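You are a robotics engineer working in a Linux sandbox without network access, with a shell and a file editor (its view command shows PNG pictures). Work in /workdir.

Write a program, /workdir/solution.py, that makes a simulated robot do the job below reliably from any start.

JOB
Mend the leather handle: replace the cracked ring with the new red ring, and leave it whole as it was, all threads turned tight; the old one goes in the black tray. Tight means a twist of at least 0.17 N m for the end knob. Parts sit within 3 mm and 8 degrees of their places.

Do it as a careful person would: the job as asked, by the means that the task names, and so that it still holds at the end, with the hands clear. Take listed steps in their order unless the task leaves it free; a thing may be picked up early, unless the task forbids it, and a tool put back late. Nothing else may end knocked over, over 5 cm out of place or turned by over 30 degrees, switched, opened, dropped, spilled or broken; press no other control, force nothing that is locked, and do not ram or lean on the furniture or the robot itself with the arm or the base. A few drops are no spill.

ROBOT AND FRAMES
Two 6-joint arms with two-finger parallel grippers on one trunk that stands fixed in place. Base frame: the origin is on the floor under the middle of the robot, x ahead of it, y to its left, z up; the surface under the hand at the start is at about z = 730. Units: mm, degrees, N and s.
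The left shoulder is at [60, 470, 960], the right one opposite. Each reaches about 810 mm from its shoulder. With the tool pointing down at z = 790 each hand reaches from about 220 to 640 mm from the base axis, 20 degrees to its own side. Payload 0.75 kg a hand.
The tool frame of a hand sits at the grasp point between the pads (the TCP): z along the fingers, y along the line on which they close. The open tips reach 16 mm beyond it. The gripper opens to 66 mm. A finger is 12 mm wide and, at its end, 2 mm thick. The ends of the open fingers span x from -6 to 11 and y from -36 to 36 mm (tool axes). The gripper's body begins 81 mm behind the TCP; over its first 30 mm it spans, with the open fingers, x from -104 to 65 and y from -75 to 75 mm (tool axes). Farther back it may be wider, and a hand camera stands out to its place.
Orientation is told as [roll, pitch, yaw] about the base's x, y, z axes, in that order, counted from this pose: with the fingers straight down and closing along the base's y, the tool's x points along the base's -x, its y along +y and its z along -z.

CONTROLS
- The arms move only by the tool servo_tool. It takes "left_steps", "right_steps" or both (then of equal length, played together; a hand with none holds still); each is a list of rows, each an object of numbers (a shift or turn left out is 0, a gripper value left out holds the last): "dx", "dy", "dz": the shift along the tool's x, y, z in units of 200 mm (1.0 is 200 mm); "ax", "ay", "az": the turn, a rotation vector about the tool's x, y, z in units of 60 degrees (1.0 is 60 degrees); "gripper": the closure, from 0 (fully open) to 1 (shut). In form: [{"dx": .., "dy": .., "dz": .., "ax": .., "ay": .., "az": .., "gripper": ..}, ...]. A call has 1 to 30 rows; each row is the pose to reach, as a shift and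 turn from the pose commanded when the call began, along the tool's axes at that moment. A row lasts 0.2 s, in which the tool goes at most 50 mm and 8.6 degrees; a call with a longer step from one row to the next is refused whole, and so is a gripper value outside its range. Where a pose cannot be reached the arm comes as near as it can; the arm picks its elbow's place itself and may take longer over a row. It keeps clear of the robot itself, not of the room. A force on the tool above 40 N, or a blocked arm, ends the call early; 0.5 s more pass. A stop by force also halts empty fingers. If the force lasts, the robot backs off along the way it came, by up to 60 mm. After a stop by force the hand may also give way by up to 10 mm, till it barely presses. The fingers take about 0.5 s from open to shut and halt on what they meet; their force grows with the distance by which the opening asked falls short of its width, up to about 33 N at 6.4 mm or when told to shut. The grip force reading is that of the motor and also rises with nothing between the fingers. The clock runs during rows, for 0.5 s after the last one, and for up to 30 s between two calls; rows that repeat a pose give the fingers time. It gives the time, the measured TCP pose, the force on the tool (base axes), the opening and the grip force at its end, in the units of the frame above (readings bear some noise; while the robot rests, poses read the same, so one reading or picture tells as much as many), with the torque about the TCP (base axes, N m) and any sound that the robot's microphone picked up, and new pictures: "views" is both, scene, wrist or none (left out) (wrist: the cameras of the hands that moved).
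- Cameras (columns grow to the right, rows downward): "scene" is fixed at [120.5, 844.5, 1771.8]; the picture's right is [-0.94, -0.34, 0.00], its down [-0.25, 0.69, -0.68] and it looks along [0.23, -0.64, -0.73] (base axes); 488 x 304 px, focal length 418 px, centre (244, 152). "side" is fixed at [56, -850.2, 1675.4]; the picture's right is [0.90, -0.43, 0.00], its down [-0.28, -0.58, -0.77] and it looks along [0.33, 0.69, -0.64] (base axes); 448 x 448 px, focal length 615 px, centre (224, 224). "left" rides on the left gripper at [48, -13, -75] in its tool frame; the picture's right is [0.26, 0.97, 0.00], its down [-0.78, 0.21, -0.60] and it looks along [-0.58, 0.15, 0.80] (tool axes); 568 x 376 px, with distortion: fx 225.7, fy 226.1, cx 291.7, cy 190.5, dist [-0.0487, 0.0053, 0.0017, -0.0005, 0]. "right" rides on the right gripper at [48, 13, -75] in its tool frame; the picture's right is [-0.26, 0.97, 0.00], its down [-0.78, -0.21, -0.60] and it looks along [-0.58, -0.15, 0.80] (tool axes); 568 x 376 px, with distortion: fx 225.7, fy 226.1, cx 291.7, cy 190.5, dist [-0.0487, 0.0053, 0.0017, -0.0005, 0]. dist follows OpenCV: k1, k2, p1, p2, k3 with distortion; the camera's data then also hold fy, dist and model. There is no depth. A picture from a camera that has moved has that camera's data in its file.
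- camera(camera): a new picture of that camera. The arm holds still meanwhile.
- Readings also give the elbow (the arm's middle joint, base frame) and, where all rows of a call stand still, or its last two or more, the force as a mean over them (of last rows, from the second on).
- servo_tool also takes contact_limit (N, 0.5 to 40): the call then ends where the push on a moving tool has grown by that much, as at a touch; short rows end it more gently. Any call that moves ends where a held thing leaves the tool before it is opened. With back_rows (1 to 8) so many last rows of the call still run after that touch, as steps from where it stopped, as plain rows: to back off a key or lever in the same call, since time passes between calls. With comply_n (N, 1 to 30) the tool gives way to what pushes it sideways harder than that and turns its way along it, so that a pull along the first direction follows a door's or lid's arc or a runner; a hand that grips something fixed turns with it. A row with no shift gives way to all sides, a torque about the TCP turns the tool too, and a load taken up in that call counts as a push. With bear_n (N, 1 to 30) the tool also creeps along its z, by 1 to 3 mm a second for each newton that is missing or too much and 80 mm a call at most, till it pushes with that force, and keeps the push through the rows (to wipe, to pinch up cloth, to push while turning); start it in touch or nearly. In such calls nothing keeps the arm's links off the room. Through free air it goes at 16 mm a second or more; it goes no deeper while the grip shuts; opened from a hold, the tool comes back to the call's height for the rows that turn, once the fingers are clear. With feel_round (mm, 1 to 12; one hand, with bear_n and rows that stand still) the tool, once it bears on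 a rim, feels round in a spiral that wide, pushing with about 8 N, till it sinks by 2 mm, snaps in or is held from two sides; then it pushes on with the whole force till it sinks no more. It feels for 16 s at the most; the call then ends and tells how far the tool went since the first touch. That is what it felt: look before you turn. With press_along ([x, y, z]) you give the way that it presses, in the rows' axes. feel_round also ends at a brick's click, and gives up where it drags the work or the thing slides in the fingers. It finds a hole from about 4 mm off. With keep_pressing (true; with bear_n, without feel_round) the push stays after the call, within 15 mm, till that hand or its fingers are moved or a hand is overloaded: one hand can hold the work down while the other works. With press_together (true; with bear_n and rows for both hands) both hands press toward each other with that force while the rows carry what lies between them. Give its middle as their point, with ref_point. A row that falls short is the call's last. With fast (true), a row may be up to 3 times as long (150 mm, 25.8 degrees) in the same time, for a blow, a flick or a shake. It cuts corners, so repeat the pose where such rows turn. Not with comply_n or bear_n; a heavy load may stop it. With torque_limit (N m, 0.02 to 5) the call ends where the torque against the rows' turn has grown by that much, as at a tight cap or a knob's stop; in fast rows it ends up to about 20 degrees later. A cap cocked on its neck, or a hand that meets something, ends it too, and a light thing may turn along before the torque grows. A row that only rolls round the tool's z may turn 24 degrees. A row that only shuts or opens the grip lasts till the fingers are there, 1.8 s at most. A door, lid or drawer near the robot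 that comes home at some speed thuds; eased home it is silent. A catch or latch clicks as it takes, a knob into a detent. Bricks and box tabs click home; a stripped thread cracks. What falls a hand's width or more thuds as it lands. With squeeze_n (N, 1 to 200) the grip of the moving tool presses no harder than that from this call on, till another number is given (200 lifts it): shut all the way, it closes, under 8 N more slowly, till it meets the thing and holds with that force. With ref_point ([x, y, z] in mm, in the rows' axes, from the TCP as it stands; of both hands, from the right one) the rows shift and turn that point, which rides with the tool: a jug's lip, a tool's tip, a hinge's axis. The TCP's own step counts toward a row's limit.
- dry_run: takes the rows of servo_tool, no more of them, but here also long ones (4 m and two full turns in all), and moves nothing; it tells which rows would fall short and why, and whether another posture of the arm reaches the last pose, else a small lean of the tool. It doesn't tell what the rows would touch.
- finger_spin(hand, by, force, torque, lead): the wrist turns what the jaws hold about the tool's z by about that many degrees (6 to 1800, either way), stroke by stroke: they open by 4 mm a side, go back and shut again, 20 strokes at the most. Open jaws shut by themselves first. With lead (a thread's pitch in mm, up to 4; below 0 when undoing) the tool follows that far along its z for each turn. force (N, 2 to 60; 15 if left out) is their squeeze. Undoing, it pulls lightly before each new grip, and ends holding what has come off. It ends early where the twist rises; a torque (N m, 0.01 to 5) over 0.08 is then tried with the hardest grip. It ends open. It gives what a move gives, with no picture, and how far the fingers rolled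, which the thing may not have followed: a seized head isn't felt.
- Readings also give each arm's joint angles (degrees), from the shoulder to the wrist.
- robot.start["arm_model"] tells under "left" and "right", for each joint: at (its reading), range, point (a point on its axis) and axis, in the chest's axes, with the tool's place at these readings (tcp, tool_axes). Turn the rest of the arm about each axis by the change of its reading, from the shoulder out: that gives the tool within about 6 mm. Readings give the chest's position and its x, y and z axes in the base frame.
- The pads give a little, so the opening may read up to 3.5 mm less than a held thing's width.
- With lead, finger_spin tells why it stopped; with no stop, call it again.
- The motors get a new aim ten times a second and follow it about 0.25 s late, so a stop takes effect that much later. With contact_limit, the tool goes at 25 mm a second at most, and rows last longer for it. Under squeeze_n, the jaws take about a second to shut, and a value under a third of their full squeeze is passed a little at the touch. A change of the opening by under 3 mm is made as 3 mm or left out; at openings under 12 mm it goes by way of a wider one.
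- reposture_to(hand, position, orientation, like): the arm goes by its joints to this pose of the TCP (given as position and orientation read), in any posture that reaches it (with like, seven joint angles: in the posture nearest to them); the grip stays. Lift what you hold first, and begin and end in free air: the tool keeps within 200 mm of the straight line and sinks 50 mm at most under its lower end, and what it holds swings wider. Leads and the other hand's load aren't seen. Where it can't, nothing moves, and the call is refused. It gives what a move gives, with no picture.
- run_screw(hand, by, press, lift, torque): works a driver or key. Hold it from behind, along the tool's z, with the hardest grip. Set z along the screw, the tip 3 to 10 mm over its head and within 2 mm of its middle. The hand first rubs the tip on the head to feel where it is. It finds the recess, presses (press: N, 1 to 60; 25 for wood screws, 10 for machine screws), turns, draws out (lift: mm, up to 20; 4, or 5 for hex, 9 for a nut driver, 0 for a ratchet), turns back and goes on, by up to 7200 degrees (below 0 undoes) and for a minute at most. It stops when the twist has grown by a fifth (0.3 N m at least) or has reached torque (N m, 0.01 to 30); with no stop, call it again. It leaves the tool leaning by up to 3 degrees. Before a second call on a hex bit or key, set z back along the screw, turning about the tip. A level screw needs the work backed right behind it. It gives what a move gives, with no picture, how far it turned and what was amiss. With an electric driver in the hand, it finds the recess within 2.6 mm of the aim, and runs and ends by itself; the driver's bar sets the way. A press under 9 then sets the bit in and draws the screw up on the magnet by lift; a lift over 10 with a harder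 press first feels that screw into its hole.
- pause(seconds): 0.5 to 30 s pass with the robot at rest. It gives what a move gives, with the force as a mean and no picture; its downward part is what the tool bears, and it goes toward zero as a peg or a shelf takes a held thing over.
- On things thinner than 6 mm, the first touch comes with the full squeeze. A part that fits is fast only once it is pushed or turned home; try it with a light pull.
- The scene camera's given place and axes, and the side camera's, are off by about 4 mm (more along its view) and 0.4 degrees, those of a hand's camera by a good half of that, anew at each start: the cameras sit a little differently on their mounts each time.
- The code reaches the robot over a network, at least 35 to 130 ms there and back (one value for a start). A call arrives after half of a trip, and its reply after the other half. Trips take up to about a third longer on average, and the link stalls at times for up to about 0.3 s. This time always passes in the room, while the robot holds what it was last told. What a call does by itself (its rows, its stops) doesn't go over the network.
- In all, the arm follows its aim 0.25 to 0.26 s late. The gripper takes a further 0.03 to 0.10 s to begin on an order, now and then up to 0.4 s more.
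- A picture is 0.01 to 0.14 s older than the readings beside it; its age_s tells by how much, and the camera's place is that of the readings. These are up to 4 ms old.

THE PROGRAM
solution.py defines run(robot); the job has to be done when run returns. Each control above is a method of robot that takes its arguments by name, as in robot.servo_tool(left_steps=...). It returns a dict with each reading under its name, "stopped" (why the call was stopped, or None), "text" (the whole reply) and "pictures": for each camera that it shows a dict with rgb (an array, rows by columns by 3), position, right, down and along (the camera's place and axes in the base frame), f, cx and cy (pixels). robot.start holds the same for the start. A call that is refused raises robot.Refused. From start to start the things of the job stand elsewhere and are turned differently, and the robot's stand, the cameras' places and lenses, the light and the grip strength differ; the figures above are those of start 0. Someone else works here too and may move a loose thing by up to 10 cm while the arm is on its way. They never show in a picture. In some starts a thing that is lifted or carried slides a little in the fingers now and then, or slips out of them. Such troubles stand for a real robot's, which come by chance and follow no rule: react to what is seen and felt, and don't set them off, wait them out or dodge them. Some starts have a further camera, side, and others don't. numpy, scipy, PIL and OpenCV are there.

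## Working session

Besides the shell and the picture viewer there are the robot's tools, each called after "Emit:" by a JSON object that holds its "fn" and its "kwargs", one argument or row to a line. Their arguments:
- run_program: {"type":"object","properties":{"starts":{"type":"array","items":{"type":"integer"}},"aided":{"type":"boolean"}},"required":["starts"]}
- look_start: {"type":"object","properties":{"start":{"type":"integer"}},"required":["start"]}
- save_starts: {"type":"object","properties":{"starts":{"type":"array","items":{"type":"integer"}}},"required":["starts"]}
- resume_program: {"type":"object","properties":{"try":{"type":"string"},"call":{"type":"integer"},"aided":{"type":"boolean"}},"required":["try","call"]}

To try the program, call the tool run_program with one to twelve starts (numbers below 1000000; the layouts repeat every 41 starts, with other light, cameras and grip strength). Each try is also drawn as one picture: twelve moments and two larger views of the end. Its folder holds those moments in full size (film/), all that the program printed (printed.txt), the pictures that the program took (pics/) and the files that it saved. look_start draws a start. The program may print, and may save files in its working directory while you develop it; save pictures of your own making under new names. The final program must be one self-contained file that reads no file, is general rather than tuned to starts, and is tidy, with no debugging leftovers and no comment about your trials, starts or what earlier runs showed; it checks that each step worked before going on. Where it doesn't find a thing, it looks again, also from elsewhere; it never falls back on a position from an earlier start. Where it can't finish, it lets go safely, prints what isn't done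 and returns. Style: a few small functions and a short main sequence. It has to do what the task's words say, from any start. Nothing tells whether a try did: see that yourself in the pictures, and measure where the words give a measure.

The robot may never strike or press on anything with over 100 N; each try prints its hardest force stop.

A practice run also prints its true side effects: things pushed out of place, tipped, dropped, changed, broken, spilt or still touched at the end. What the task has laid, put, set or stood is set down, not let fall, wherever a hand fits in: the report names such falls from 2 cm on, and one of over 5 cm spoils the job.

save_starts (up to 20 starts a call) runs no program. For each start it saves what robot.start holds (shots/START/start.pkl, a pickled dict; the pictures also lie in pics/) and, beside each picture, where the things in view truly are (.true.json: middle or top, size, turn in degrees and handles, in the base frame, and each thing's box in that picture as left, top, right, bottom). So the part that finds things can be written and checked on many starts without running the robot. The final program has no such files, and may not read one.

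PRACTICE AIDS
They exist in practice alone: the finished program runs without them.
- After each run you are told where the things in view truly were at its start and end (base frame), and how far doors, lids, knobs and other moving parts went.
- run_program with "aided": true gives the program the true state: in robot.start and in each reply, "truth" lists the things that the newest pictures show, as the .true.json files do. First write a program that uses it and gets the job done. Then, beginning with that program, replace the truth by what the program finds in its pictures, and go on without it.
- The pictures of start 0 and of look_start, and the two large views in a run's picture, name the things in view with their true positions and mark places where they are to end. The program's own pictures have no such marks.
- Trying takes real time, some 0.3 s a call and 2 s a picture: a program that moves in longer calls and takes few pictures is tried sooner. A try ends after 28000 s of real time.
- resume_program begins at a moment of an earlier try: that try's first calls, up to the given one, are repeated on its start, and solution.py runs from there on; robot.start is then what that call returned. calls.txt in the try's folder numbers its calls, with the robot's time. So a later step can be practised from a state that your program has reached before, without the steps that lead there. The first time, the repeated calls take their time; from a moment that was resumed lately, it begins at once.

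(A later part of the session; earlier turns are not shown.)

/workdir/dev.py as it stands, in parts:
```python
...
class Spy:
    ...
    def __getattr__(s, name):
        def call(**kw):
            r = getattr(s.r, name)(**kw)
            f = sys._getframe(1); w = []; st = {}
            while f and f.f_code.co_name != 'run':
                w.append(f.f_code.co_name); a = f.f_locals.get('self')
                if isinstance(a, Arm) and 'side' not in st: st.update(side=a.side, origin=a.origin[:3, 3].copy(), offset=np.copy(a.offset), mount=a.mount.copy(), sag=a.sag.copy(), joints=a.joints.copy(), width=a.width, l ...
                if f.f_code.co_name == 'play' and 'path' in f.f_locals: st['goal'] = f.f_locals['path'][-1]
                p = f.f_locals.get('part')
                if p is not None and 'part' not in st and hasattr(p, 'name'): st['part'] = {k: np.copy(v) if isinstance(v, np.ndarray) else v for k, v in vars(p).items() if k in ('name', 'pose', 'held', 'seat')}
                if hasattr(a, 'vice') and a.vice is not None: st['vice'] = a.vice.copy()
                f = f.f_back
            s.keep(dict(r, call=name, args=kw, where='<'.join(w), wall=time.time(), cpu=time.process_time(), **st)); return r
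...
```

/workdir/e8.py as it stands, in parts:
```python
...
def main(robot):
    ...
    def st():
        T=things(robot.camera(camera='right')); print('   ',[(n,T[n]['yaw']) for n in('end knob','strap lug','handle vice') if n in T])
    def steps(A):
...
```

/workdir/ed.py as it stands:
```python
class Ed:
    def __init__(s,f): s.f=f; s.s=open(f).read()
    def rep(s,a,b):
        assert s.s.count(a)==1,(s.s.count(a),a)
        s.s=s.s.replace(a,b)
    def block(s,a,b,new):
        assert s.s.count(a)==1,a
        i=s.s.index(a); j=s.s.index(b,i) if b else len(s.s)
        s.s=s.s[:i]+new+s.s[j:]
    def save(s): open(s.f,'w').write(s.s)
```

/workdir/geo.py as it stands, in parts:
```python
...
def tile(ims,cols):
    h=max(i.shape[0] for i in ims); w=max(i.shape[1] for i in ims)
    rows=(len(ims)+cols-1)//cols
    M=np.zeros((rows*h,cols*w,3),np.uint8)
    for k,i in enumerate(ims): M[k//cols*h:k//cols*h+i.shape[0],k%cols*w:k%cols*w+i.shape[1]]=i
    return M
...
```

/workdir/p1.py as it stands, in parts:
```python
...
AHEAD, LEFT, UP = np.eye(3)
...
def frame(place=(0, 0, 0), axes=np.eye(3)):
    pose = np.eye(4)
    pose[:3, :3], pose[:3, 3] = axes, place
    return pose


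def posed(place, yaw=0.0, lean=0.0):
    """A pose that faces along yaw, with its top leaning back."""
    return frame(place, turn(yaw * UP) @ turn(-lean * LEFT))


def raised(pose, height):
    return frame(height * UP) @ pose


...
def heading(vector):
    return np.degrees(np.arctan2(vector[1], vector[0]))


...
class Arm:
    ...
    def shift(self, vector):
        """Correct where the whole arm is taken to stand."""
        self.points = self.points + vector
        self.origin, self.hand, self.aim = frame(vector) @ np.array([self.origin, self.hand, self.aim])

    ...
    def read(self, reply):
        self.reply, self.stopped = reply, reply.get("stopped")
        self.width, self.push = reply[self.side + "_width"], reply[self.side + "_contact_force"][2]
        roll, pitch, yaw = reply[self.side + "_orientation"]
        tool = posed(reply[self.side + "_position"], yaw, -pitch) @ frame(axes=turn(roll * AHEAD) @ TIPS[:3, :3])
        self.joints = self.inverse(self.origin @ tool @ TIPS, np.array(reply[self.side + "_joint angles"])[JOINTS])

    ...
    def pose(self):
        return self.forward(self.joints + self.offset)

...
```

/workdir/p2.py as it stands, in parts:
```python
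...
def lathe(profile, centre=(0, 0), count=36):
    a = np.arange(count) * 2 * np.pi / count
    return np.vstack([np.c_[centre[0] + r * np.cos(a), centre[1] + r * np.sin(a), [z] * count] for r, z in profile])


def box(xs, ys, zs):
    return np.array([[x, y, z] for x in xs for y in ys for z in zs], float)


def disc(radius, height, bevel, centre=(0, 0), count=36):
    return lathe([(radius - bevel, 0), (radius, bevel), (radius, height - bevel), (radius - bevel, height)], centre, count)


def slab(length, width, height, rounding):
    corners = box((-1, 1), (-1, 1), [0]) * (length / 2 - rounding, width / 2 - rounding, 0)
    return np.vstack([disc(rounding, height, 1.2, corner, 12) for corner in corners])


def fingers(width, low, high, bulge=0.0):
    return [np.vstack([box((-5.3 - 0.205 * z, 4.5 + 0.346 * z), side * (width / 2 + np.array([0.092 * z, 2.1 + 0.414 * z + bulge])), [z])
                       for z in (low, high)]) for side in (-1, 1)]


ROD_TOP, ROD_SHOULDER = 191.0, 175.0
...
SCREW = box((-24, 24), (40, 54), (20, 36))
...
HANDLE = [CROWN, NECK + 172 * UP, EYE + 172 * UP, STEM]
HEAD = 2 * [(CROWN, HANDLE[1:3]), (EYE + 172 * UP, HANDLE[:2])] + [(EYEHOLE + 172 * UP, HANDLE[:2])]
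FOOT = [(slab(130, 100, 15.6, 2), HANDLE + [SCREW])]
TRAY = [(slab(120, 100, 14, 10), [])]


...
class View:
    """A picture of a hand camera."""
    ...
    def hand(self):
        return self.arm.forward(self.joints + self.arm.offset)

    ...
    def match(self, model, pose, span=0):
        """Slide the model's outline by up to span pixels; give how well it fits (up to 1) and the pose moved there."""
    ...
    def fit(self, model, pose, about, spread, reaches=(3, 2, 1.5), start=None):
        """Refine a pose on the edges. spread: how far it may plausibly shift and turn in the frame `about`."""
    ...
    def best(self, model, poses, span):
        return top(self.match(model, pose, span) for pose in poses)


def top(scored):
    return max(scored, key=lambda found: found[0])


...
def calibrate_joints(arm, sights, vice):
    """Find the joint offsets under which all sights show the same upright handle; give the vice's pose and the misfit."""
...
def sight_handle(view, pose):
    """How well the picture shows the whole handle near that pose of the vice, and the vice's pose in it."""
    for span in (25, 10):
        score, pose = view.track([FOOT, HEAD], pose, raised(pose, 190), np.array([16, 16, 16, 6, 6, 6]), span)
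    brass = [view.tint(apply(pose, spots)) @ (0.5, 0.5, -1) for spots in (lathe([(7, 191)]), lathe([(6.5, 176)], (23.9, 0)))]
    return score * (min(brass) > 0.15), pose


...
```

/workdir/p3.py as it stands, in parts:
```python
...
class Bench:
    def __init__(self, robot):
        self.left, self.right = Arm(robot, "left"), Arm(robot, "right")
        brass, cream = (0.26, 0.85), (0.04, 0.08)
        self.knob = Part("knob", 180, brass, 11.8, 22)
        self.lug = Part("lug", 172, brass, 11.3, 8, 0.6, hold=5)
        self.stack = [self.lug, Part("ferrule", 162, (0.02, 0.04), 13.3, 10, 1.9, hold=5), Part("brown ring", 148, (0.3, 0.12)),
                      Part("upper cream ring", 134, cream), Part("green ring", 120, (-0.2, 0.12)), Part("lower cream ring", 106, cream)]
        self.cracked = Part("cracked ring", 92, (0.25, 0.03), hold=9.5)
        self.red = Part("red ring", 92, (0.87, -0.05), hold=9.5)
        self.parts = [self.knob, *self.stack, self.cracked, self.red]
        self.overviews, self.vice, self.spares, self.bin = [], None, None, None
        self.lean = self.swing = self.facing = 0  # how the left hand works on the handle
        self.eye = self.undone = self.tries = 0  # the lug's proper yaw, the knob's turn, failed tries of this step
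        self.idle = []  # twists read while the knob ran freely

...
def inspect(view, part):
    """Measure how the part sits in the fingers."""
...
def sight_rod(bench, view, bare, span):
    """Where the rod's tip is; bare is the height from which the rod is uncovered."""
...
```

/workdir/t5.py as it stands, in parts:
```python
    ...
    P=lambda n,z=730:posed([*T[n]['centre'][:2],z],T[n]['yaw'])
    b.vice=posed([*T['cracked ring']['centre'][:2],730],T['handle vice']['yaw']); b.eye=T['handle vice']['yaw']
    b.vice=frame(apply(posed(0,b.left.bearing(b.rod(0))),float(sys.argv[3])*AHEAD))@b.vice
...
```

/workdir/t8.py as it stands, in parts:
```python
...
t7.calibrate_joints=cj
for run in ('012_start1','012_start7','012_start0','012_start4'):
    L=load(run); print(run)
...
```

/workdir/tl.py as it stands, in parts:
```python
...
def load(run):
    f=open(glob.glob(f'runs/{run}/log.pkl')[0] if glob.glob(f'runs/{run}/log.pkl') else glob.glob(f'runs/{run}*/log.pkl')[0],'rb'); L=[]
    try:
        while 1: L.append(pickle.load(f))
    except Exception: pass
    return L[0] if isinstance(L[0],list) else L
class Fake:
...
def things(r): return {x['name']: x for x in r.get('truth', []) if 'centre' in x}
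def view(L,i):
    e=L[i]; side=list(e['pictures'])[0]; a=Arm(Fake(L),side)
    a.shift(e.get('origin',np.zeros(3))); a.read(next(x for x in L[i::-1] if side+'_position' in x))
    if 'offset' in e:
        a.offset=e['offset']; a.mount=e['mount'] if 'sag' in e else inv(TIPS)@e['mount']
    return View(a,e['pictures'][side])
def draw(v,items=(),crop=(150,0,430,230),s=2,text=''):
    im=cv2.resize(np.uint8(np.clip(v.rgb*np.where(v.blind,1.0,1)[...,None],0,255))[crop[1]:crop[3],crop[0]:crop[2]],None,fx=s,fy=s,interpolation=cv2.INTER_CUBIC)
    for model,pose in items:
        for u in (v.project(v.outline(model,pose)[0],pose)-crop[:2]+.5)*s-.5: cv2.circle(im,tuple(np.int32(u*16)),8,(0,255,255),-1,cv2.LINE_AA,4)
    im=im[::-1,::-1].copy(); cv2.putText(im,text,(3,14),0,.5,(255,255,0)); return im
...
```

```bash
cd /workdir && cat > t6.py <<'EOF'
from tl import *
import re
for run in sorted(glob.glob('runs/014*')):
    t=open(run+'/notes.txt').read(); out=[]
    V=lambda s:np.array(s.split(),float)
    for l in t.split('\n'):
        m=re.match(r'\[(\d+)\] inspect (.*?) \[(.*?)\] \[(.*?)\] \[(.*?)\] (\S+)',l)
        if m:
            d=V(m[4])-V(m[3]); out.append(f'| {m[2][:3]}'+(f'[{m[1]}]{d}{V(m[5])}{m[6]}' if abs(d[2])>1 or abs(d[0])>2.2 or float(m[6])<.35 else ''))
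        m=re.match(r'\[(\d+)\] (thread|felt) (.*?) \[(.*?)\]',l)
        if m and (V(m[4])[2]>-3 or m[2]=='felt'): out.append(f'{m[2][0]}[{m[1]}]{V(m[4])}')
        m=re.match(r'\[(\d+)\] seat .* (\S+) \S+$',l)
        if m: out.append(m[2])
        m=re.match(r'\[(\d+)\] rod (\S+) (\S+) \[(.*?)\]',l)
        if m and (float(m[2])<.5 or norm(V(m[4]))>2.6): out.append(f'rod{m[2]}{V(m[4])[:2]}')
    if out: print(run[9:],re.sub(' +',' ',' '.join(out)).replace('[ ','['))
for s in (53,30):
    L=load(f'014_start{s}'); last=None; out=[]
    for i,e in enumerate(L):
        T=things(e).get('handle vice')
        if T and (T['centre'],T['yaw'])!=last: last=T['centre'],T['yaw']; out.append(f"{i} {e['where'].split('<')[-2] if i else ''} {T['centre'][:2]} {T['yaw']}")
    print(s,out)
EOF
python3 t6.py
```

```text
start0 | red -3.0 | low[388][1.2 -0.1 -1.3][-0.2 0.9 0.6]0.7 -2.1 | gre -3.5 | upp 38.7 -2.6 | bro[442][0.9 0.4 -1.9][-0.3 -0.7 -1.5]0.88 -3.3 | fer[461][-0.1 -0.3 1.3][0.7 0.5 -0.1]0.54 -2.5 | lug[494][-0.3 -0.7 1.9][-2.9 2.7 4.6]0.72 -2.3 | kno -2.3
start10 rod0.54[2.3 -9.6] | red t[279][-1. -0.8 -1.9] f[280][0.9 -0.7 -71.7] -1.0 | low -5.1 | gre -4.0 | upp[338][1.8 0.2 -2.4][-0.4 -2.2 -5.6]0.78 -5.1 | bro t[364][0.3 -2.3 -2. ] f[365][1.8 -1.2 -18.1] 25.0 -10.2 | fer -3.2 | lug[397][-1. -0.7 3.2][0.2 2.2 -0. ]0.71 -15.2 | kno[438][-0.3 -0.3 2.9][-5.7 -4.6 1.7]0.86 t[446][-1.4 -1.4 -1. ] f[447][1.3 -1.3 -6.2] -1.2
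start2 | red -1.9 | low -1.5 | gre -2.0 | upp -1.7 | bro -2.2 | fer[389][-0.8 -0.3 1.3][1.4 1.6 -0.9]0.41 -1.2 | lug[406][-0.4 -0.3 1.2][-0. 1.3 -1.6]0.85 -1.9 | kno -0.8
start21 rod0.37[-14.4 5.1] | red -1.3 | low -1.0 | gre[309][1.5 0. -1.4][-0.4 -0.8 -3.2]0.91 54.1 -1.7 | upp -1.2 | bro t[350][-0.9 -1.2 -1.3] f[351][1.4 -0.9 -44.3] -1.5 | fer -0.4 | lug[380][-1.1 -0.9 3.5][-2.4 3.6 2.3]0.63 t[386][-1.1 -0.5 2.8] f[387][2.8 -11.9 -17.3] -7.9 | kno[399][-0.2 -0.2 1.4][-4.2 2.5 -4. ]0.96 0.9
start3 | red[230][1.1 -0.1 -1.1][-0.1 -0.3 1. ]0.89 82.7 -0.4 | low rod0.48[-0.4 0. ] 0.3 | gre[268][0.3 -0. -1.1][0.6 0.6 -1.3]0.79 -0.3 | upp -0.2 | bro -1.2 | fer -0.5 | lug[340][-3.6 -0.4 6.3][-0.2 2.3 1.7]0.77 t[346][0.3 -1.3 1.4] f[347][1.2 1.7 -14.6] 0.4 | kno 0.8
start30 | red[222][0.8 -0.2 -1.6][0.2 0.6 -0.1]0.9 -1.2 | low[236][0.8 -0.2 -1.6][0.3 0.2 2.8]0.88 -0.2 | gre t[260][-1.8 0.5 -1.1] f[261][1. 0. -72.4] -1.4 | upp[271][0.5 -0.2 -2. ][-0.5 0.4 -1.8]0.82 -0.2 | bro t[293][-2.2 -0.2 -1.9] f[294][1.5 -0.1 -17.9] 25.2 -1.9 | fer 11.9 -1.1 | lug t[327][-1.2 -0.1 -1.9] f[328][1.4 -0.8 -17.8] -2.6 | kno t[346][-2.6 2.4 -0.4] f[347][1.4 0.1 -5.7] -0.6
start35 | red 0.9 | low rod0.63[-3.9 0.1] t[247][0.2 0.1 0.7] f[248][3.1 -1.1 -15.4] 69.4 0.6 | gre[261][0.3 -0.1 -1.4][0.5 0.3 2.4]0.83 55.2 0.4 | upp 41.5 0.3 | bro t[305][2.9 -1.3 4.1] f[306][5.4 -4.4 -3.7] 39.0 38.9 38.7 | bro[315][-0.1 -0.6 3.3][3. 8.6 5. ]0.25 | bro -0.1
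start4 | red[228][0.8 -0.1 -1.4][-0. 0.3 1.3]0.89 -0.6 | low 69.1 -0.0 | gre[262][0.1 -0.1 -1.2][-0.1 -0.3 0.5]0.76 -0.5 | upp[283][0.2 -0.3 1.1][-1.6 0.1 -1.4]0.75 40.2 -1.0 | bro -1.7
start53 | red[358][0.6 -0.1 -1.1][-0.7 0.2 1.3]0.92 -2.2 | low[376][2. -0.3 -3.1][0.3 1.7 2.8]0.66 0.8 | gre -2.2 | upp[414][0.9 -0. -1.4][-1.2 1.8 0.3]0.72 -1.5 | bro -2.6 | fer -1.2 | lug -2.1 | kno 1.3
start7 | red 0.1 | low 69.5 0.9 | gre 54.8 0.3 | upp[283][-1. -0.3 1.4][-0.6 -0.4 -1. ]0.91 40.8 0.0 | bro -0.8
53 ['0  [491.0, 78.0] -92.0', '53 unscrew [490.0, 78.0] -92.0', '59 unscrew [490.0, 78.0] -93.0', '127 unscrew [490.0, 77.0] -93.0', '145 unscrew [488.0, 78.0] -93.0', '146 unscrew [489.0, 77.0] -93.0', '152 unscrew [489.0, 78.0] -93.0', '153 unscrew [489.0, 77.0] -93.0', '159 unscrew [489.0, 77.0] -93.0', '160 unscrew [489.0, 77.0] -93.0', '165 unscrew [489.0, 77.0] -94.0', '166 unscrew [488.0, 77.0] -94.0', '167 unscrew [489.0, 77.0] -94.0', '172 unscrew [488.0, 77.0] -94.0', '173 unscrew [489.0, 77.0] -94.0', '537 screw_on [488.0, 77.0] -94.0', '538 screw_on [489.0, 77.0] -94.0', '543 screw_on [488.0, 77.0] -94.0', '544 screw_on [488.0, 77.0] -94.0', '545 screw_on [488.0, 77.0] -94.0', '546 let_go [487.0, 77.0] -95.0', '586 tighten [487.0, 77.0] -95.0', '587 tighten [487.0, 77.0] -95.0', '610 tighten [487.0, 77.0] -95.0', '611 tighten [487.0, 77.0] -95.0', '623 tighten [487.0, 77.0] -95.0', '624 tighten [487.0, 77.0] -95.0']
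30 ['0  [406.0, 168.0] -86.0', '48 unscrew [406.0, 169.0] -86.0', '49 unscrew [406.0, 168.0] -86.0', '53 unscrew [406.0, 169.0] -86.0', '54 unscrew [406.0, 168.0] -86.0', '58 unscrew [405.0, 168.0] -86.0', '69 unscrew [405.0, 169.0] -86.0', '70 unscrew [405.0, 168.0] -86.0', '74 unscrew [405.0, 169.0] -86.0', '75 unscrew [405.0, 168.0] -86.0', '79 unscrew [405.0, 169.0] -86.0', '80 unscrew [405.0, 168.0] -86.0', '81 unscrew [404.0, 169.0] -86.0', '82 unscrew [405.0, 168.0] -86.0', '85 unscrew [405.0, 168.0] -86.0', '86 unscrew [405.0, 168.0] -86.0', '87 unscrew [404.0, 169.0] -87.0', '88 unscrew [405.0, 168.0] -86.0', '357 screw_on [404.0, 168.0] -86.0', '358 screw_on [405.0, 168.0] -86.0', '362 screw_on [404.0, 168.0] -86.0', '363 screw_on [405.0, 168.0] -86.0', '369 screw_on [404.0, 168.0] -86.0', '370 let_go [405.0, 168.0] -86.0', '373 tighten [405.0, 168.0] -86.0', '374 tighten [405.0, 168.0] -86.0', '394 tighten [404.0, 168.0] -86.0', '395 tighten [405.0, 169.0] -86.0', '399 tighten [404.0, 168.0] -86.0', '400 tighten [405.0, 169.0] -86.0', '404 tighten [404.0, 169.0] -86.0', '405 tighten [405.0, 169.0] -86.0', '424 tighten [404.0, 169.0] -86.0', '429 tighten [404.0, 169.0] -86.0', '432 tighten [404.0, 168.0] -87.0']
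```

```bash
cd /workdir && grep -E "lug" runs/014_start3/notes.txt | sed 's/  */ /g' | cut -c1-130 | sed -n '4,14p'; cat > t6.py <<'EOF'
from tl import *
import tl; tl.note=lambda *a:None
ims=[]
for s,i in ((21,380),(3,340),(10,397),(0,494)):
    L=load(f'014_start{s}'); v=view(L,i); b=Bench(Fake(L)); p=b.lug; p.held=L[i]['part']['held']
    ims.append(draw(v,[(p.model,v.hand@p.held)],(200,100,380,230),2.2,f'{s} {i} before'))
    inspect(v,p)
    ims.append(draw(v,[(p.model,v.hand@p.held)],(200,100,380,230),2.2,f'{s} {i} after'))
save('v/a.png',tile(ims[::2]+ims[1::2],4))
EOF
rm -f v/a.png; python3 t6.py
```

```text
[112] clasp lug 22.7 [-0.3 -0.3 -2.2]
[117] down lug [ 4.3 -1.3 0.3] 5.8
[120] lug shows 0.82 [0.32, 0.83] [363.8 390.8 728. ] 0
[330] STEP put_on ['lug'] 724.1
[332] lug shows 0.82 [0.36, 1.07] [364.5 391.4 725.9] 0
[335] lug shows 0.78 [0.37, 1.09] [364.7 391.6 725. ] 0
[336] clasp lug 22.0 [ 1. 0.2 -3.5]
[340] inspect lug [ 1. -0. -3.5] [-2.6 -0.4 2.8] [-0.2 2.3 1.7] 0.77
[346] thread lug [ 0.3 -1.3 1.4] 4.0
[347] felt lug [ 1.2 1.7 -14.6] 5.1 ['the left tool went since the first touch: [1.1, 3.0, -16.1]', 'stopped in row 2 (left hand):
[349] seat lug 0.4 2.4
```

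View /workdir/v/a.png

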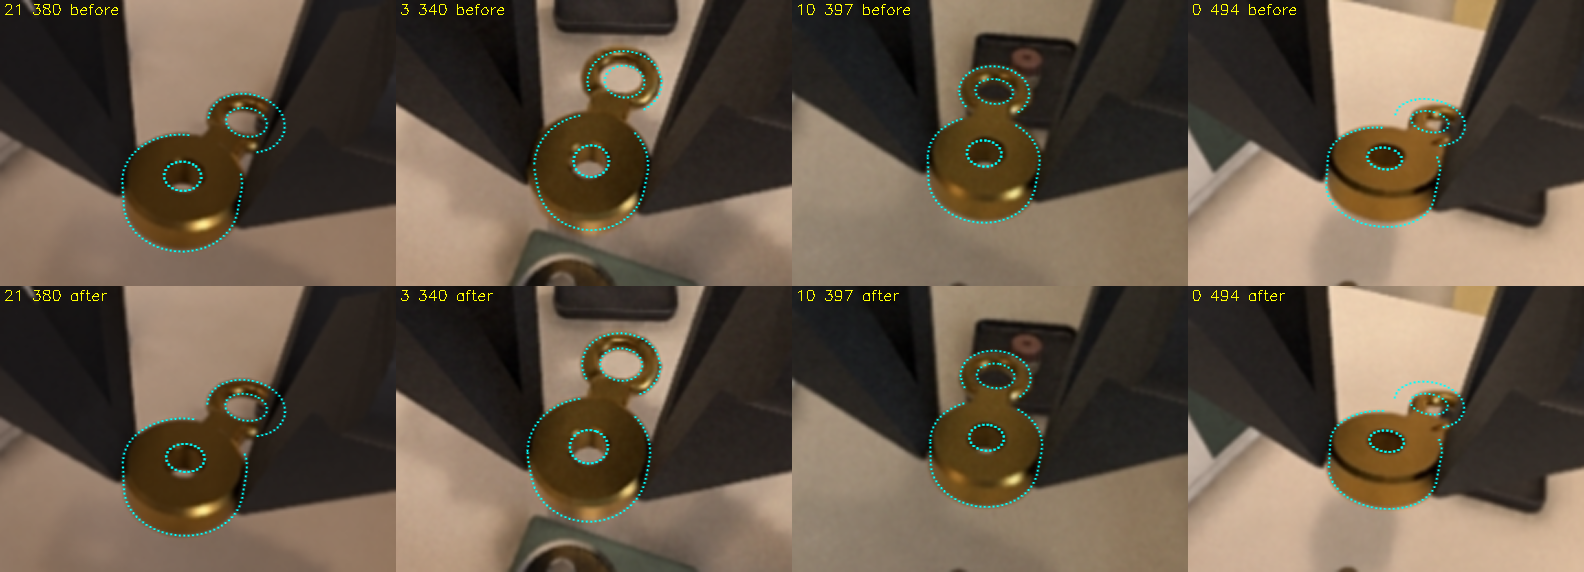

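```bash
cd /workdir && cat > t6.py <<'EOF'
from tl import *
import re
names={'knob':'end knob','lug':'strap lug'}
for run in ['012_start1','014_start10','014_start53','014_start16']:
    t=open(f'runs/{run}/notes.txt').read(); L=load(run); v=np.array(things(L[0])['cracked ring']['centre'][:2]+[730])
    for i in map(int,re.findall(r'\[(\d+)\] TROUBLE a part slipped',t)):
        e=L[i]; n=e['load']; n=names.get(n,n).replace('upper ','').replace('lower ','')
        j=max(k for k in range(i) if 'clasp' in L[k]['where'])
        land=[(np.array(x['centre'])-v,x.get('tilt')) for y in L[i+1:i+14] for x in y.get('truth',[]) if x['name']==n]
        print(run,i,n,e['where'][5:45],'dt',round(e['time']-L[j]['time'],1),'hand',(np.array(e[e['side']+'_position'])-v).round(),'land',land[-1] if land else None)
EOF
python3 t6.py; f(){ grep -E "$2" runs/014_start$1/notes.txt | sed 's/  */ /g' | cut -c1-${3:-150}; }; echo; f 0 "lug" | head -8; echo; f 53 "cracked" | head -12; echo; python3 tl.py 014_start35 297 306 | cut -c1-130
```

```text
012_start1 136 brown ring play<settle<travel<set_down<park<lift_of dt 7.8 hand [ 17. 124.  42.] land (array([  9., 112.,   7.]), 0)
012_start1 213 cracked ring play<settle<travel<bin_spot<park<let_go< dt 38.9 hand [ -96. -465.  368.] land (array([-129., -467.,    7.]), 180)
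012_start1 552 ferrule play<settle<travel<set_down<park<let_go< dt 29.3 hand [ 74. 178. 119.] land (array([122., 113.,   5.]), 0)
012_start1 632 end knob play<settle<travel<thread<put_on<screw_o dt 1.9 hand [ -1. 181. 177.] land (array([ -1., 179.,  11.]), 0)
014_start10 413 end knob play<settle<travel<thread<put_on<screw_o dt 2.3 hand [ 23. 181. 233.] land (array([-38., 189.,  11.]), 0)
014_start53 184 end knob play<settle<travel<set_down<park<lift_of dt 9.1 hand [ 18. 137. 238.] land (array([-165.,  256.,   11.]), 0)
014_start16 170 strap lug play<settle<travel<set_down<park<lift_of dt 4.8 hand [-51. 182. 244.] land (array([-46., 158.,   4.]), 180)

[23] lug yaw 0.87 -0.7 [-0.2 0. 0.3]
[210] STEP take_off ['lug'] 370.2
[212] lug yaw 0.66 -5.4 [-1.2 -0.1 -0.8]
[216] clasp lug 11.7 [-3.6 -0.9 -6.3]
[223] leads lug [(0.06, [502.0, 84.0]), (0.06, [522.0, 128.0]), (0.06, [466.0, 390.0]), (0.05, [444.0, 132.0]), (0.04, [494.0, 332.0]), (0.04, [430.0,
[226] lug shows 0.4 [0.07, 0.09] [437.3 390.4 738.7] 89
[233] leads lug [(0.79, [500.0, 220.0]), (0.24, [474.0, -160.0]), (0.21, [410.0, -164.0]), (0.21, [444.0, -162.0]), (0.09, [408.0, -278.0]), (0.08, [4
[237] lug shows 0.29 [0.21, 0.73] [520.6 229.1 733. ] 0

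[290] STEP take_off ['cracked ring'] 557.1
[294] clasp cracked ring 24.8 [-4.8 1.2 -6.6]
[298] down cracked ring [ 1.3 -4. 0.4] 2.7
[301] cracked ring shows 0.91 [0.25, 0.09] [391.1 63.1 730.1] 0
[301] STEP discard ['cracked ring'] 585.8
[305] cracked ring shows 0.4 [0.02, 0.01] [393.6 36. 743.7] 90
[305] TROUBLE the cracked ring cannot be taken where it lies
[305] STEP discard ['cracked ring'] 592.2
[310] cracked ring shows 0.89 [0.28, 0.05] [391.2 63.6 732.6] 0
[313] cracked ring shows 0.9 [0.25, 0.07] [391.8 64.7 729.2] 0
[315] cracked ring shows 0.89 [0.22, 0.03] [392.2 64.5 729. ] 0
[316] clasp cracked ring 24.6 [-4.1 0.4 -6.6]

297 look<thread<put_on<attempt
298 l 694 settle<thread<put_on<a [390.3 224.4 928.9] -37 err [ 1.7 -2.5  0.4] F [ 3 -2  6] -0.01 w 24.1
299 l 695 settle<thread<put_on<a [389.8 226.8 930.9] -37 err [ 1.2 -0.2  2.4] F [0 0 4] -0.03 w 24.1
300 l 697 settle<thread<put_on<a [389.4 225.5 930.6] -37 err [ 0.8 -1.4  2.1] F [ 2 -2  6] -0.01 w 24.1
301 l 698 settle<thread<put_on<a [388.5 225.8 931.5] -37 err [-0.1 -1.2  3. ] F [ 2 -2  6] -0.05 w 24.1
302 l 700 settle<thread<put_on<a [389.1 226.  930.8] -37 err [ 0.5 -1.   2.3] F [ 1 -3  7] -0.02 w 24.1
303 l 701 settle<thread<put_on<a [389.5 226.5 930.8] -36 err [ 0.8 -0.5  2.3] F [ 2 -2  9] -0.04 w 24.1
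304 l 703 move<press<thread<put_ [391.4 225.6 928.6] -36 err [ 1.9 -0.9 11.8] F [0 0 0] -0.02 w 24.1 stopped in row 6 (left hand):
305 l 705 move<press<thread<put_ [391.4 225.7 928.6] -36 err [ 2.  -0.8 11.8] F [ 0 -1 -1] -0.03 w 24.1 stopped in row 3 (left han
306 l 713 feel<thread<put_on<att [393.9 222.6 920.8] -36 F [-1 -1 -1] 0.0 w 24.1 the left tool went since the first touch: [-0.5, 
```

```bash
cd /workdir && cat > t6.py <<'EOF'
from tl import *
import tl; tl.note=lambda *a:None
ims=[]
for s,i in ((35,297),(35,315)):
    L=load(f'014_start{s}'); v=view(L,i); b=Bench(Fake(L)); p=b.red; p.held=L[i]['part']['held']
    ims.append(draw(v,[(p.model,v.hand@p.held)],(170,30,410,230),1.6,f'{s} {i}'))
for i in range(236,247):
    if L[i]['where'].startswith('look<thread'):
        v=view(L,i); b.vice=L[i]['vice']; tip=sight_rod(b,v,106,7); rod=[(lathe([(3, 106), (3, ROD_TOP - 1), (2.2, ROD_TOP)]), [])]
        ims.append(draw(v,[(rod,frame(tip-191*UP))],(170,30,410,230),1.6,f'{s} {i}'))
L=load('014_start53'); ims.append(draw(view(L,305),[(p.model,L[303]['part']['pose'])],(170,30,410,230),1.6,'53 305'))
save('v/a.png',tile(ims,4))
EOF
rm -f v/a.png; python3 t6.py;  python3 tl.py 014_start35 306 315 | cut -c1-150
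```

```text
306 l 713 feel<thread<put_on<att [393.9 222.6 920.8] -36 F [-1 -1 -1] 0.0 w 24.1 the left tool went since the first touch: [-0.5, -0.7, -4.5] stopped 
307 l 714 move<press<seat<put_on [394.  222.7 920.5] -36 err [ 0.1  0.1 46. ] F [ 0 -1  2] -0.01 w 24.1 stopped in row 4 (left hand): the force on the
308 l 732 feel<seat<put_on<attem [394.2 222.4 920.4] -36 F [-3  2  5] 0.0 w 24.1 the left tool went since the first touch: [0.2, 0.0, -0.1]
309 l 733 move<press<seat<put_on [394.2 222.5 920.4] -36 err [-0.1  0.1 45.9] F [-1  0  1] 0.0 w 24.1 stopped in row 3 (left hand): the force on the t
310 l 750 feel<seat<put_on<attem [394.4 221.9 920. ] -38 F [-3 -3  8] -0.01 w 24.0 the left tool went since the first touch: [0.2, 0.1, -0.1]
311 l 752 move<press<seat<put_on [394.2 222.2 920.1] -38 err [-0.2  0.3 45.6] F [0 0 2] 0.03 w 24.0 stopped in row 4 (left hand): the force on the too
312 l 769 feel<seat<put_on<attem [394.  222.6 920.1] -37 F [1 2 4] 0.03 w 24.0 the left tool went since the first touch: [-0.4, 0.3, 0.1]
313 l 771 move<press<seat<put_on [393.9 222.4 921. ] -37 err [-0.  -0.2 46.6] F [ 1  0 -2] 0.0 w 24.0 stopped in row 2 (left hand): the force on the t
314 l 772 move<let_go<attempt [391.8 224.7 946.5] -37 err [-2.2  2.3 -5.5] F [ 1  0 -2] -0.03 w 24.0
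315 look<let_go<attemptTraceback (most recent call last):
  File "/workdir/t6.py", line 5, in <module>
    L=load(f'014_start{s}'); v=view(L,i); b=Bench(Fake(L)); p=b.red; p.held=L[i]['part']['held']
                                                                            ~~~~^^^^^^^^
KeyError: 'part'
```

View /workdir/v/a.png

```text
The path /workdir/v/a.png does not exist. Please provide a valid path.
```

```bash
cd /workdir && sed -i "s/p.held=L\[i\]\['part'\]\['held'\]/p.held=L[297]['part']['held']/" t6.py && python3 t6.py
```

```text
Traceback (most recent call last):
  File "/workdir/t6.py", line 9, in <module>
    v=view(L,i); b.vice=L[i]['vice']; tip=sight_rod(b,v,106,7); rod=[(lathe([(3, 106), (3, ROD_TOP - 1), (2.2, ROD_TOP)]), [])]
                        ~~~~^^^^^^^^
KeyError: 'vice'
```

View /workdir/v/a.png

```text
The path /workdir/v/a.png does not exist. Please provide a valid path.
```

```bash
cd /workdir && sed -i "s/b.vice=L\[i\]\['vice'\]/b.vice=next(x['vice'] for x in L[i::-1] if 'vice' in x)/" t6.py && python3 t6.py && python3 - <<'EOF'
from ed import Ed
e=Ed('dev.py')
e.rep("if hasattr(a, 'vice') and a.vice is not None: st['vice'] = a.vice.copy()","a = f.f_locals.get('bench', a)\n                if hasattr(a, 'vice') and a.vice is not None: st['vice'] = a.vice.copy(); st['poses'] = {p.name: p.pose.copy() for p in a.parts if p.pose is not None}; st['trays'] = a.spares, a.bin")
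e.save()
EOF
```

```text
(no output)
```

View /workdir/v/a.png

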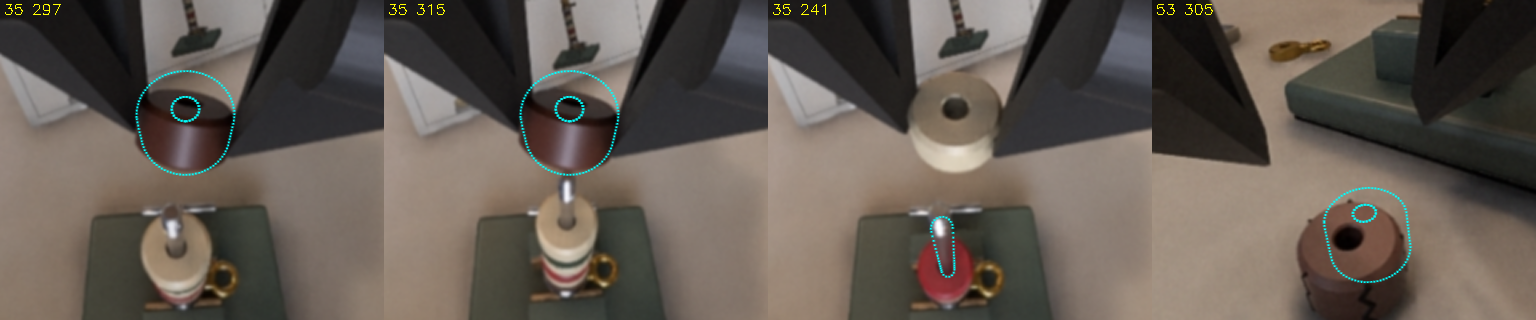

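```bash
cd /workdir && cat > t6.py <<'EOF'
from tl import *
import tl; tl.note=lambda *a:None
ims=[]
for s in (53,10,4):
    L=load(f'014_start{s}')
    for i,e in enumerate(L[:45]):
        if e['where'].startswith('look<face_handle<calibrate') and e['side']=='right':
            v=view(L,i); sc,p=sight_handle(v,v.match(FOOT,e['vice'],40)[1])
            ims.append(draw(v,[(FOOT+HEAD,p)],(200,0,400,240),1.7,f'{s} {i} {sc:.2f}'))
save('v/a.png',tile(ims,5))
EOF
rm -f v/a.png; python3 t6.py; for s in 0 5 10 21 4 7 53 2 3 30 35 16; do echo $s $(grep -E "sight right" runs/014_start$s/notes.txt | awk '{print $4}') $(grep offsets runs/014_start$s/notes.txt | tail -1| sed 's/  */ /g' | cut -c13-52); done
```

```text
0 0.79 0.73 0.65 [ 0. 0.6 -0.2 -3.9 -0.8 2.7] 1.6 [[-1.6
5 0.56 0.63 0.41 [-0. -1.3 0.1 -1.9 -0.9 -1.4] 1.9 [[3.7
10 0.47 0.55 0.45 [-0. -1.3 0.1 -0.9 1.6 2.7] 1.8 [[1.7,
21 0.7 0.67 0.64 [ 0. 0.1 -0.2 2.5 0.5 1.9] 1.0 [[-5.2,
4 0.7 0.77 0.8 [ 0. -0.3 -0.1 3.3 3.4 1.6] 1.4 [[-3.0,
7 0.69 0.69 0.65 [ 0. 0.3 -0.7 0.9 0.4 -0.8] 1.6 [[-4.9,
53 0.47 0.6 0.53 [-0. -0.6 0.2 -5.1 -1.3 -3.2] 2.0 [[7.0
2 0.77 0.76 0.66 [ 0. -0. -0.2 1.6 -0.9 2.2] 0.9 [[-1.6,
3 0.71 0.81 0.79 [ 0. -0. 0. -1.1 1.4 -1.7] 0.7 [[-1.8,
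30 0.74 0.76 0.83 [ 0. 0. -0.2 1.7 0. -0.8] 0.7 [[-3.2, -
35 0.65 0.72 0.78 [-0. -0.1 -0.1 0.6 1. -0.3] 1.2 [[4.4,
16 0.73 0.76 0.61 [ 0. -0.2 -0.4 3.1 2.3 3.4] 1.4 [[-3.1,
```

View /workdir/v/a.png

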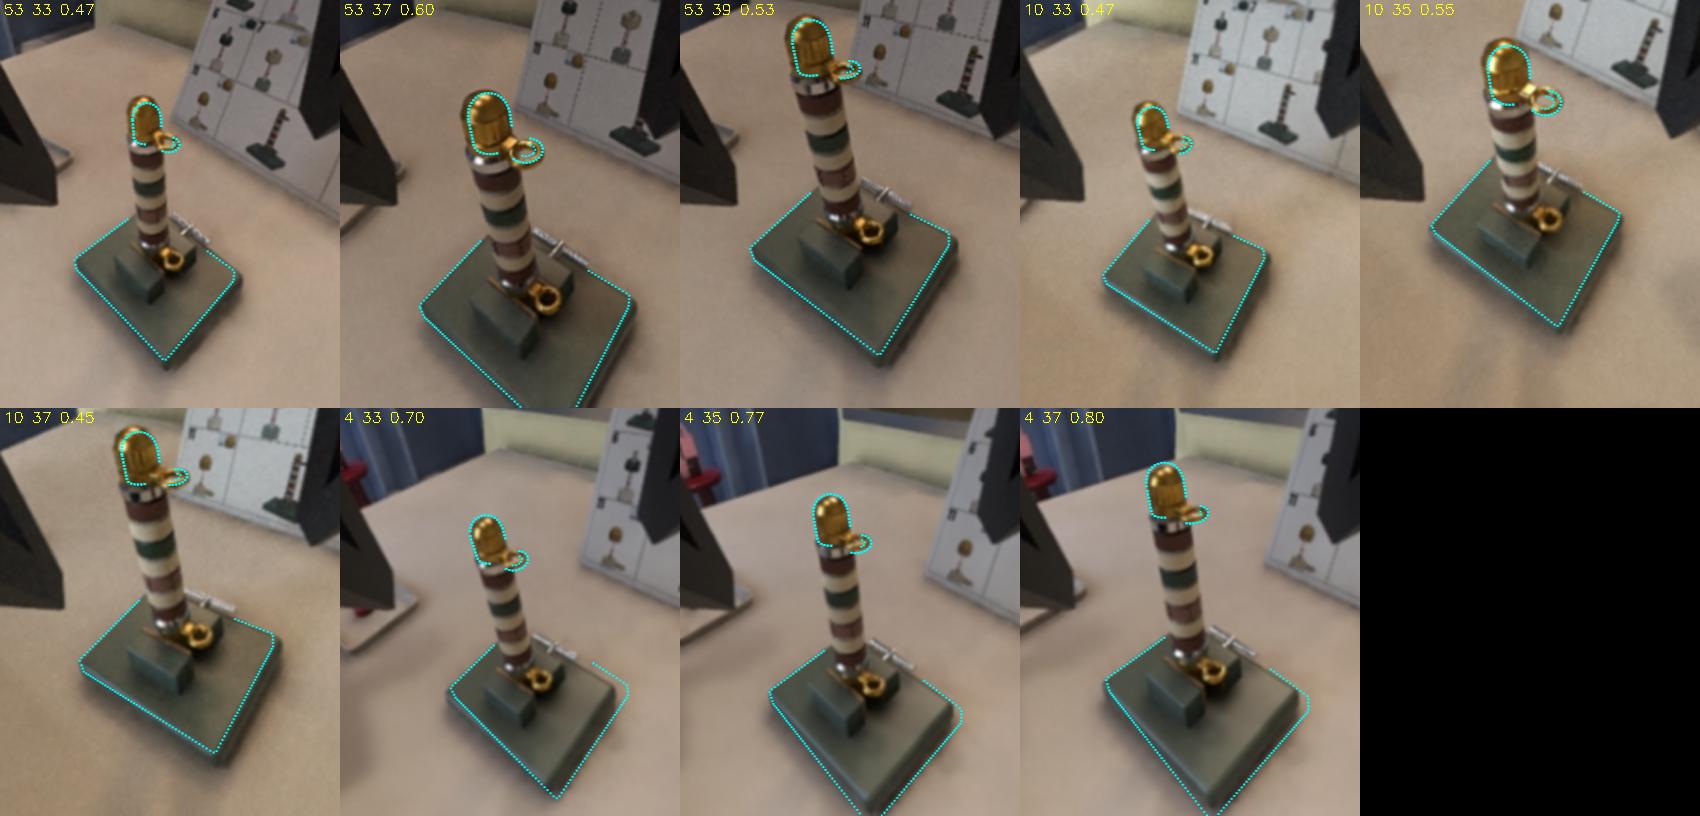

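```bash
cd /workdir && cat > t6.py <<'EOF'
from tl import *
L=load('014_start5'); ims=[]
for i,e in enumerate(L[:207]):
    if e['where'].startswith('look<search'):
        v=view(L,i); im=draw(v,[([(lathe([(25,0)]),[])],frame((200,70,735)))],(0,0,568,376),.9,f'{i}'); ims.append(im)
save('v/a.png',tile([ims[0],ims[3],cv2.resize(L[0]['pictures']['scene']['rgb'],None,fx=1.1,fy=1.1)],3))
EOF
rm -f v/a.png; python3 t6.py
```

```text
(no output)
```

View /workdir/v/a.png

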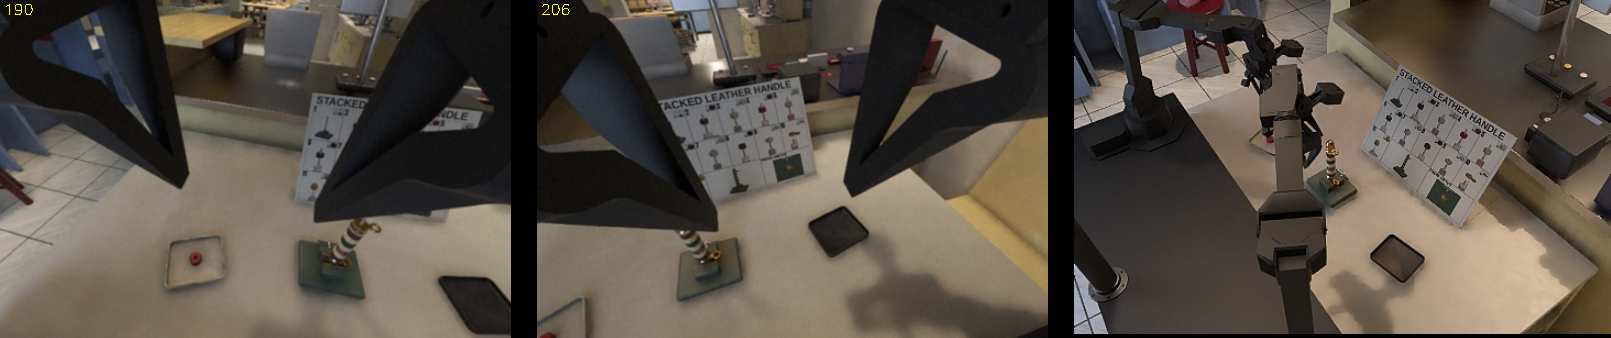

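```bash
cd /workdir && cat > t7.py <<'EOF'
from tl import *
import tl; tl.note=lambda *a:None
def slim(run):
    f=f'/tmp/{run}.slim'
    if not os.path.exists(f):
        L=load(run); keep=0
        for i,e in enumerate(L):
            ring=e['where'].startswith('look<sight_part') and e['part']['name']=='cracked ring'
            if i>45 and not ring: e['pictures']={}
            e.pop('args',None)
        pickle.dump(L,open(f,'wb'))
    return pickle.load(open(f,'rb'))
def redo(L):
    b=Bench(Fake(L)); A=dict(left=b.left,right=b.right); S={s:[] for s in A}; sc={s:[] for s in A}; ims=[]; M={}
    def V(i):
        e=L[i]; a=A[e['side']]; a.read(next(x for x in L[i::-1] if 'left_position' in x)); a.mount=e['mount']; return View(a,e['pictures'][a.side])
    for i,e in enumerate(L[:45]):
        if e['where'].startswith('look<face_handle<find_vice'):
            v=V(i); place=e['vice'][:3,3]
            _, pose = v.best(tl.FOOT, [posed(place, yaw) for yaw in range(0, 180, 4)], 45)
            s,p=top(sight_handle(v, pose @ posed(0, yaw)) for yaw in (0, 180)); sc['left'].append(s)
            b.vice,_=calibrate_joints(b.left, [(v, inv(v.camera) @ p)], posed(place, heading(p[:3, 0])))
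        if e['where'].startswith('look<face_handle<calibrate'):
            a=A[e['side']]
            v=V(i); s,p=sight_handle(v,v.match(tl.FOOT,b.vice,40)[1]); sc[a.side].append(s)
            if s<.5: ims.append(draw(v,[(tl.FOOT+HEAD,p)],(200,0,400,240),1.6,f'{i} {s:.2f} {v.match(tl.FOOT,p)[0]:.2f} {v.match(HEAD,p)[0]:.2f}'))
            if s>.4:
                S[a.side].append((v,inv(v.camera)@p)); vice,m=calibrate_joints(a,S[a.side],b.vice); M[a.side[0]]=round(float(m),1)
                if a is b.left: b.vice=vice
                a.shift((b.vice-vice)[:3,3])
    dz=[];ring={}
    for i,e in enumerate(L):
        if e['where'].startswith('send<grip<set_down') and e['side']=='left' and len(dz)<6:
            a=A['left']; j=max(k for k in range(i) if 'clasp' in L[k]['where']); a.read(L[j]); z0=a.pose[2,3]-e['part']['seat']-6*(e['part']['name']=='knob')
            a.read(L[i-1]); dz.append(a.pose[2,3]-z0)
        if e['pictures'] and i>45:
            v=V(i); T=things(e).get('cracked ring')
            if T and norm(v.hand[:3,3]-T['centre'])<90 and T['centre'][2]<739:
                s,p=top(v.match(b.cracked.model,frame(np.array(T['centre'])+(z-7)*UP),50) for z in(-15,0,15))
                p=v.fit(b.cracked.model,p,raised(p,7),np.array([20,20,20,.3,.3,1]),(4,3,2,1.5)); ring[e['side']]=p[:3,3]
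    return f"{min(sc['left']):.2f} {min(sc['right']):.2f} {M.get('l')} {M.get('r')} dz{np.median(dz) if dz else 0:.1f} {ring['right']-ring['left'] if len(ring)>1 else ''} sh{b.right.origin[:2,3].round()}",ims
if __name__=='__main__':
    all=[]; topface=np.vstack([lathe([(1.5,15.2)],c[:2],12) for c in box((-63,63),(-48,48),[0])])
    tl.FOOT={'old':FOOT,'top':[(topface,FOOT[0][1])],'both':FOOT+[(topface,FOOT[0][1])]}[sys.argv[1]]
    for run in sorted(os.listdir('runs')):
        if run[:3] in sys.argv[2:]:
            t,ims=redo(slim(run)); print(run[9:],t); all+=ims
    if all: save(f'v/{sys.argv[1]}.png',tile(all[:10],5))
EOF
python3 t7.py old 014 > /tmp/a.txt; python3 t7.py top 014 > /tmp/b.txt;  paste /tmp/a.txt /tmp/b.txt | sed 's/  */ /g' | column -t -s$'\t'
```

```text
bash: column: command not found
```

```bash
cd /workdir && paste -d'|' /tmp/a.txt <(cut -d' ' -f2- /tmp/b.txt) | sed 's/  */ /g'
```

```text
0 0.43 0.65 4.0 1.6 dz1.7 [ -9.2 -11.3 13.9] sh[-5. 27.]|0.44 0.62 3.9 2.1 dz1.7 [-2.9 -7.1 7.5] sh[-25. 8.]
10 0.72 0.45 1.7 1.8 dz0.7 sh[-1. -5.]|0.72 0.60 1.7 0.9 dz0.6 sh[ 8. -1.]
16 0.69 0.61 1.2 1.4 dz0.8 [-5.9 -4.1 13.1] sh[26. 22.]|0.72 0.55 1.3 1.1 dz0.8 [-6.7 -9.5 7.3] sh[12. -3.]
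2 0.72 0.66 1.3 0.9 dz-0.3 [-9.6 -5.2 10.7] sh[12. 19.]|0.72 0.61 1.3 1.8 dz-0.4 [ 0.3 -6.6 -0.3] sh[ 3. -4.]
21 0.74 0.64 0.9 1.0 dz0.5 sh[ 9. 13.]|0.74 0.63 1.1 1.1 dz0.5 sh[ 2. -6.]
3 0.62 0.71 1.4 0.7 dz-0.4 [ 1.1 6.4 -0.6] sh[ 1. 20.]|0.71 0.69 1.4 0.7 dz-0.3 [-5.9 -4.8 2. ] sh[-10. 7.]
30 0.69 0.74 3.6 0.7 dz-0.8 [ -2.2 19.7 -11.3] sh[ 6. 22.]|0.69 0.64 4.2 1.2 dz-0.9 [-9.3 -0.6 7.1] sh[-2. 2.]
35 0.76 0.65 1.0 1.2 dz0.3 [-1.9 5.9 -3.7] sh[ 8. 13.]|0.76 0.58 1.0 0.6 dz0.2 [ -9. -10. -0.7] sh[-3. -6.]
4 0.76 0.70 0.8 1.4 dz-0.1 [11.2 13.8 -0.9] sh[22. 6.]|0.75 0.58 1.0 1.2 dz-0.1 [-0. -7.9 5.5] sh[ 11. -25.]
5 0.59 0.41 1.4 1.9 dz0.0 sh[-7. 6.]|0.65 0.62 1.1 1.1 dz0.0 sh[-3. 11.]
53 0.48 0.47 1.6 2.0 dz2.1 [-28.4 -21.5 15.4] sh[-29. -10.]|0.49 0.66 1.6 1.9 dz2.1 [-7.9 0.9 2.5] sh[-14. 3.]
7 0.70 0.65 1.4 1.6 dz-0.9 [ 6.4 8.7 -1.3] sh[ 0. 11.]|0.67 0.54 1.0 1.2 dz-0.9 [-2.4 -4.6 9.9] sh[-14. -5.]
```

```bash
cd /workdir && cat > e.py <<'EOF'
from ed import Ed
e=Ed('p2.py')
e.rep('FOOT = [(slab(130, 100, 15.6, 2), HANDLE + [SCREW])]\nTRAY = [(slab(120, 100, 14, 10), [])]\n','FOOT = [(box((-64.5, 64.5), (-49.5, 49.5), [15.2]), HANDLE + [SCREW])]\nTRAY = [(np.vstack([disc(10, 14, 1.2, corner, 12) for corner in box((-50, 50), (-40, 40), [0])]), [])]\n')
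e.block('def slab(','def fingers(','')
e.save()
e=Ed('t7.py')
e.block("    all=[]; topface","    for run in","    all=[]\n")
e.save()
EOF
python3 e.py; cat > t6.py <<'EOF'
from t7 import *
ims=[]
for s in (0,30):
    L=slim(f'014_start{s}')
    print(open(f'runs/014_start{s}/notes.txt').read().split('offsets')[1].split('\n')[0])
    for i,e in enumerate(L[:45]):
        if e['where'].startswith('look<face_handle<calibrate') and e['side']=='left':
            v=view(L,i); sc,p=sight_handle(v,v.match(FOOT,e['vice'],40)[1])
            ims.append(draw(v,[(FOOT+HEAD,p)],(190,0,390,200),1.3,f'{s} {i} {sc:.2f}'))
save('v/a.png',tile(ims,6))
EOF
rm -f v/a.png; python3 t6.py
```

```text
 [0.  0.1 0.1 0.1 0.1 2.2] 4.0 [[-0.4, -0.6, -0.9], [-0.6, -2.0, 0.0], [0.7, -1.1, 0.3], [0.3, 6.4, 6.3], [-0.2, -0.5, -1.4], [0.4, -0.5, -0.8]]
 [ 0.   1.  -1.  -3.6  1.2  0.1] 3.6 [[0.6, -0.1, -0.4], [0.8, -1.8, 0.1], [1.0, -0.8, -0.0], [2.0, 0.4, 0.2], [1.2, -0.2, -1.2], [-5.4, 3.1, 2.4]]
```

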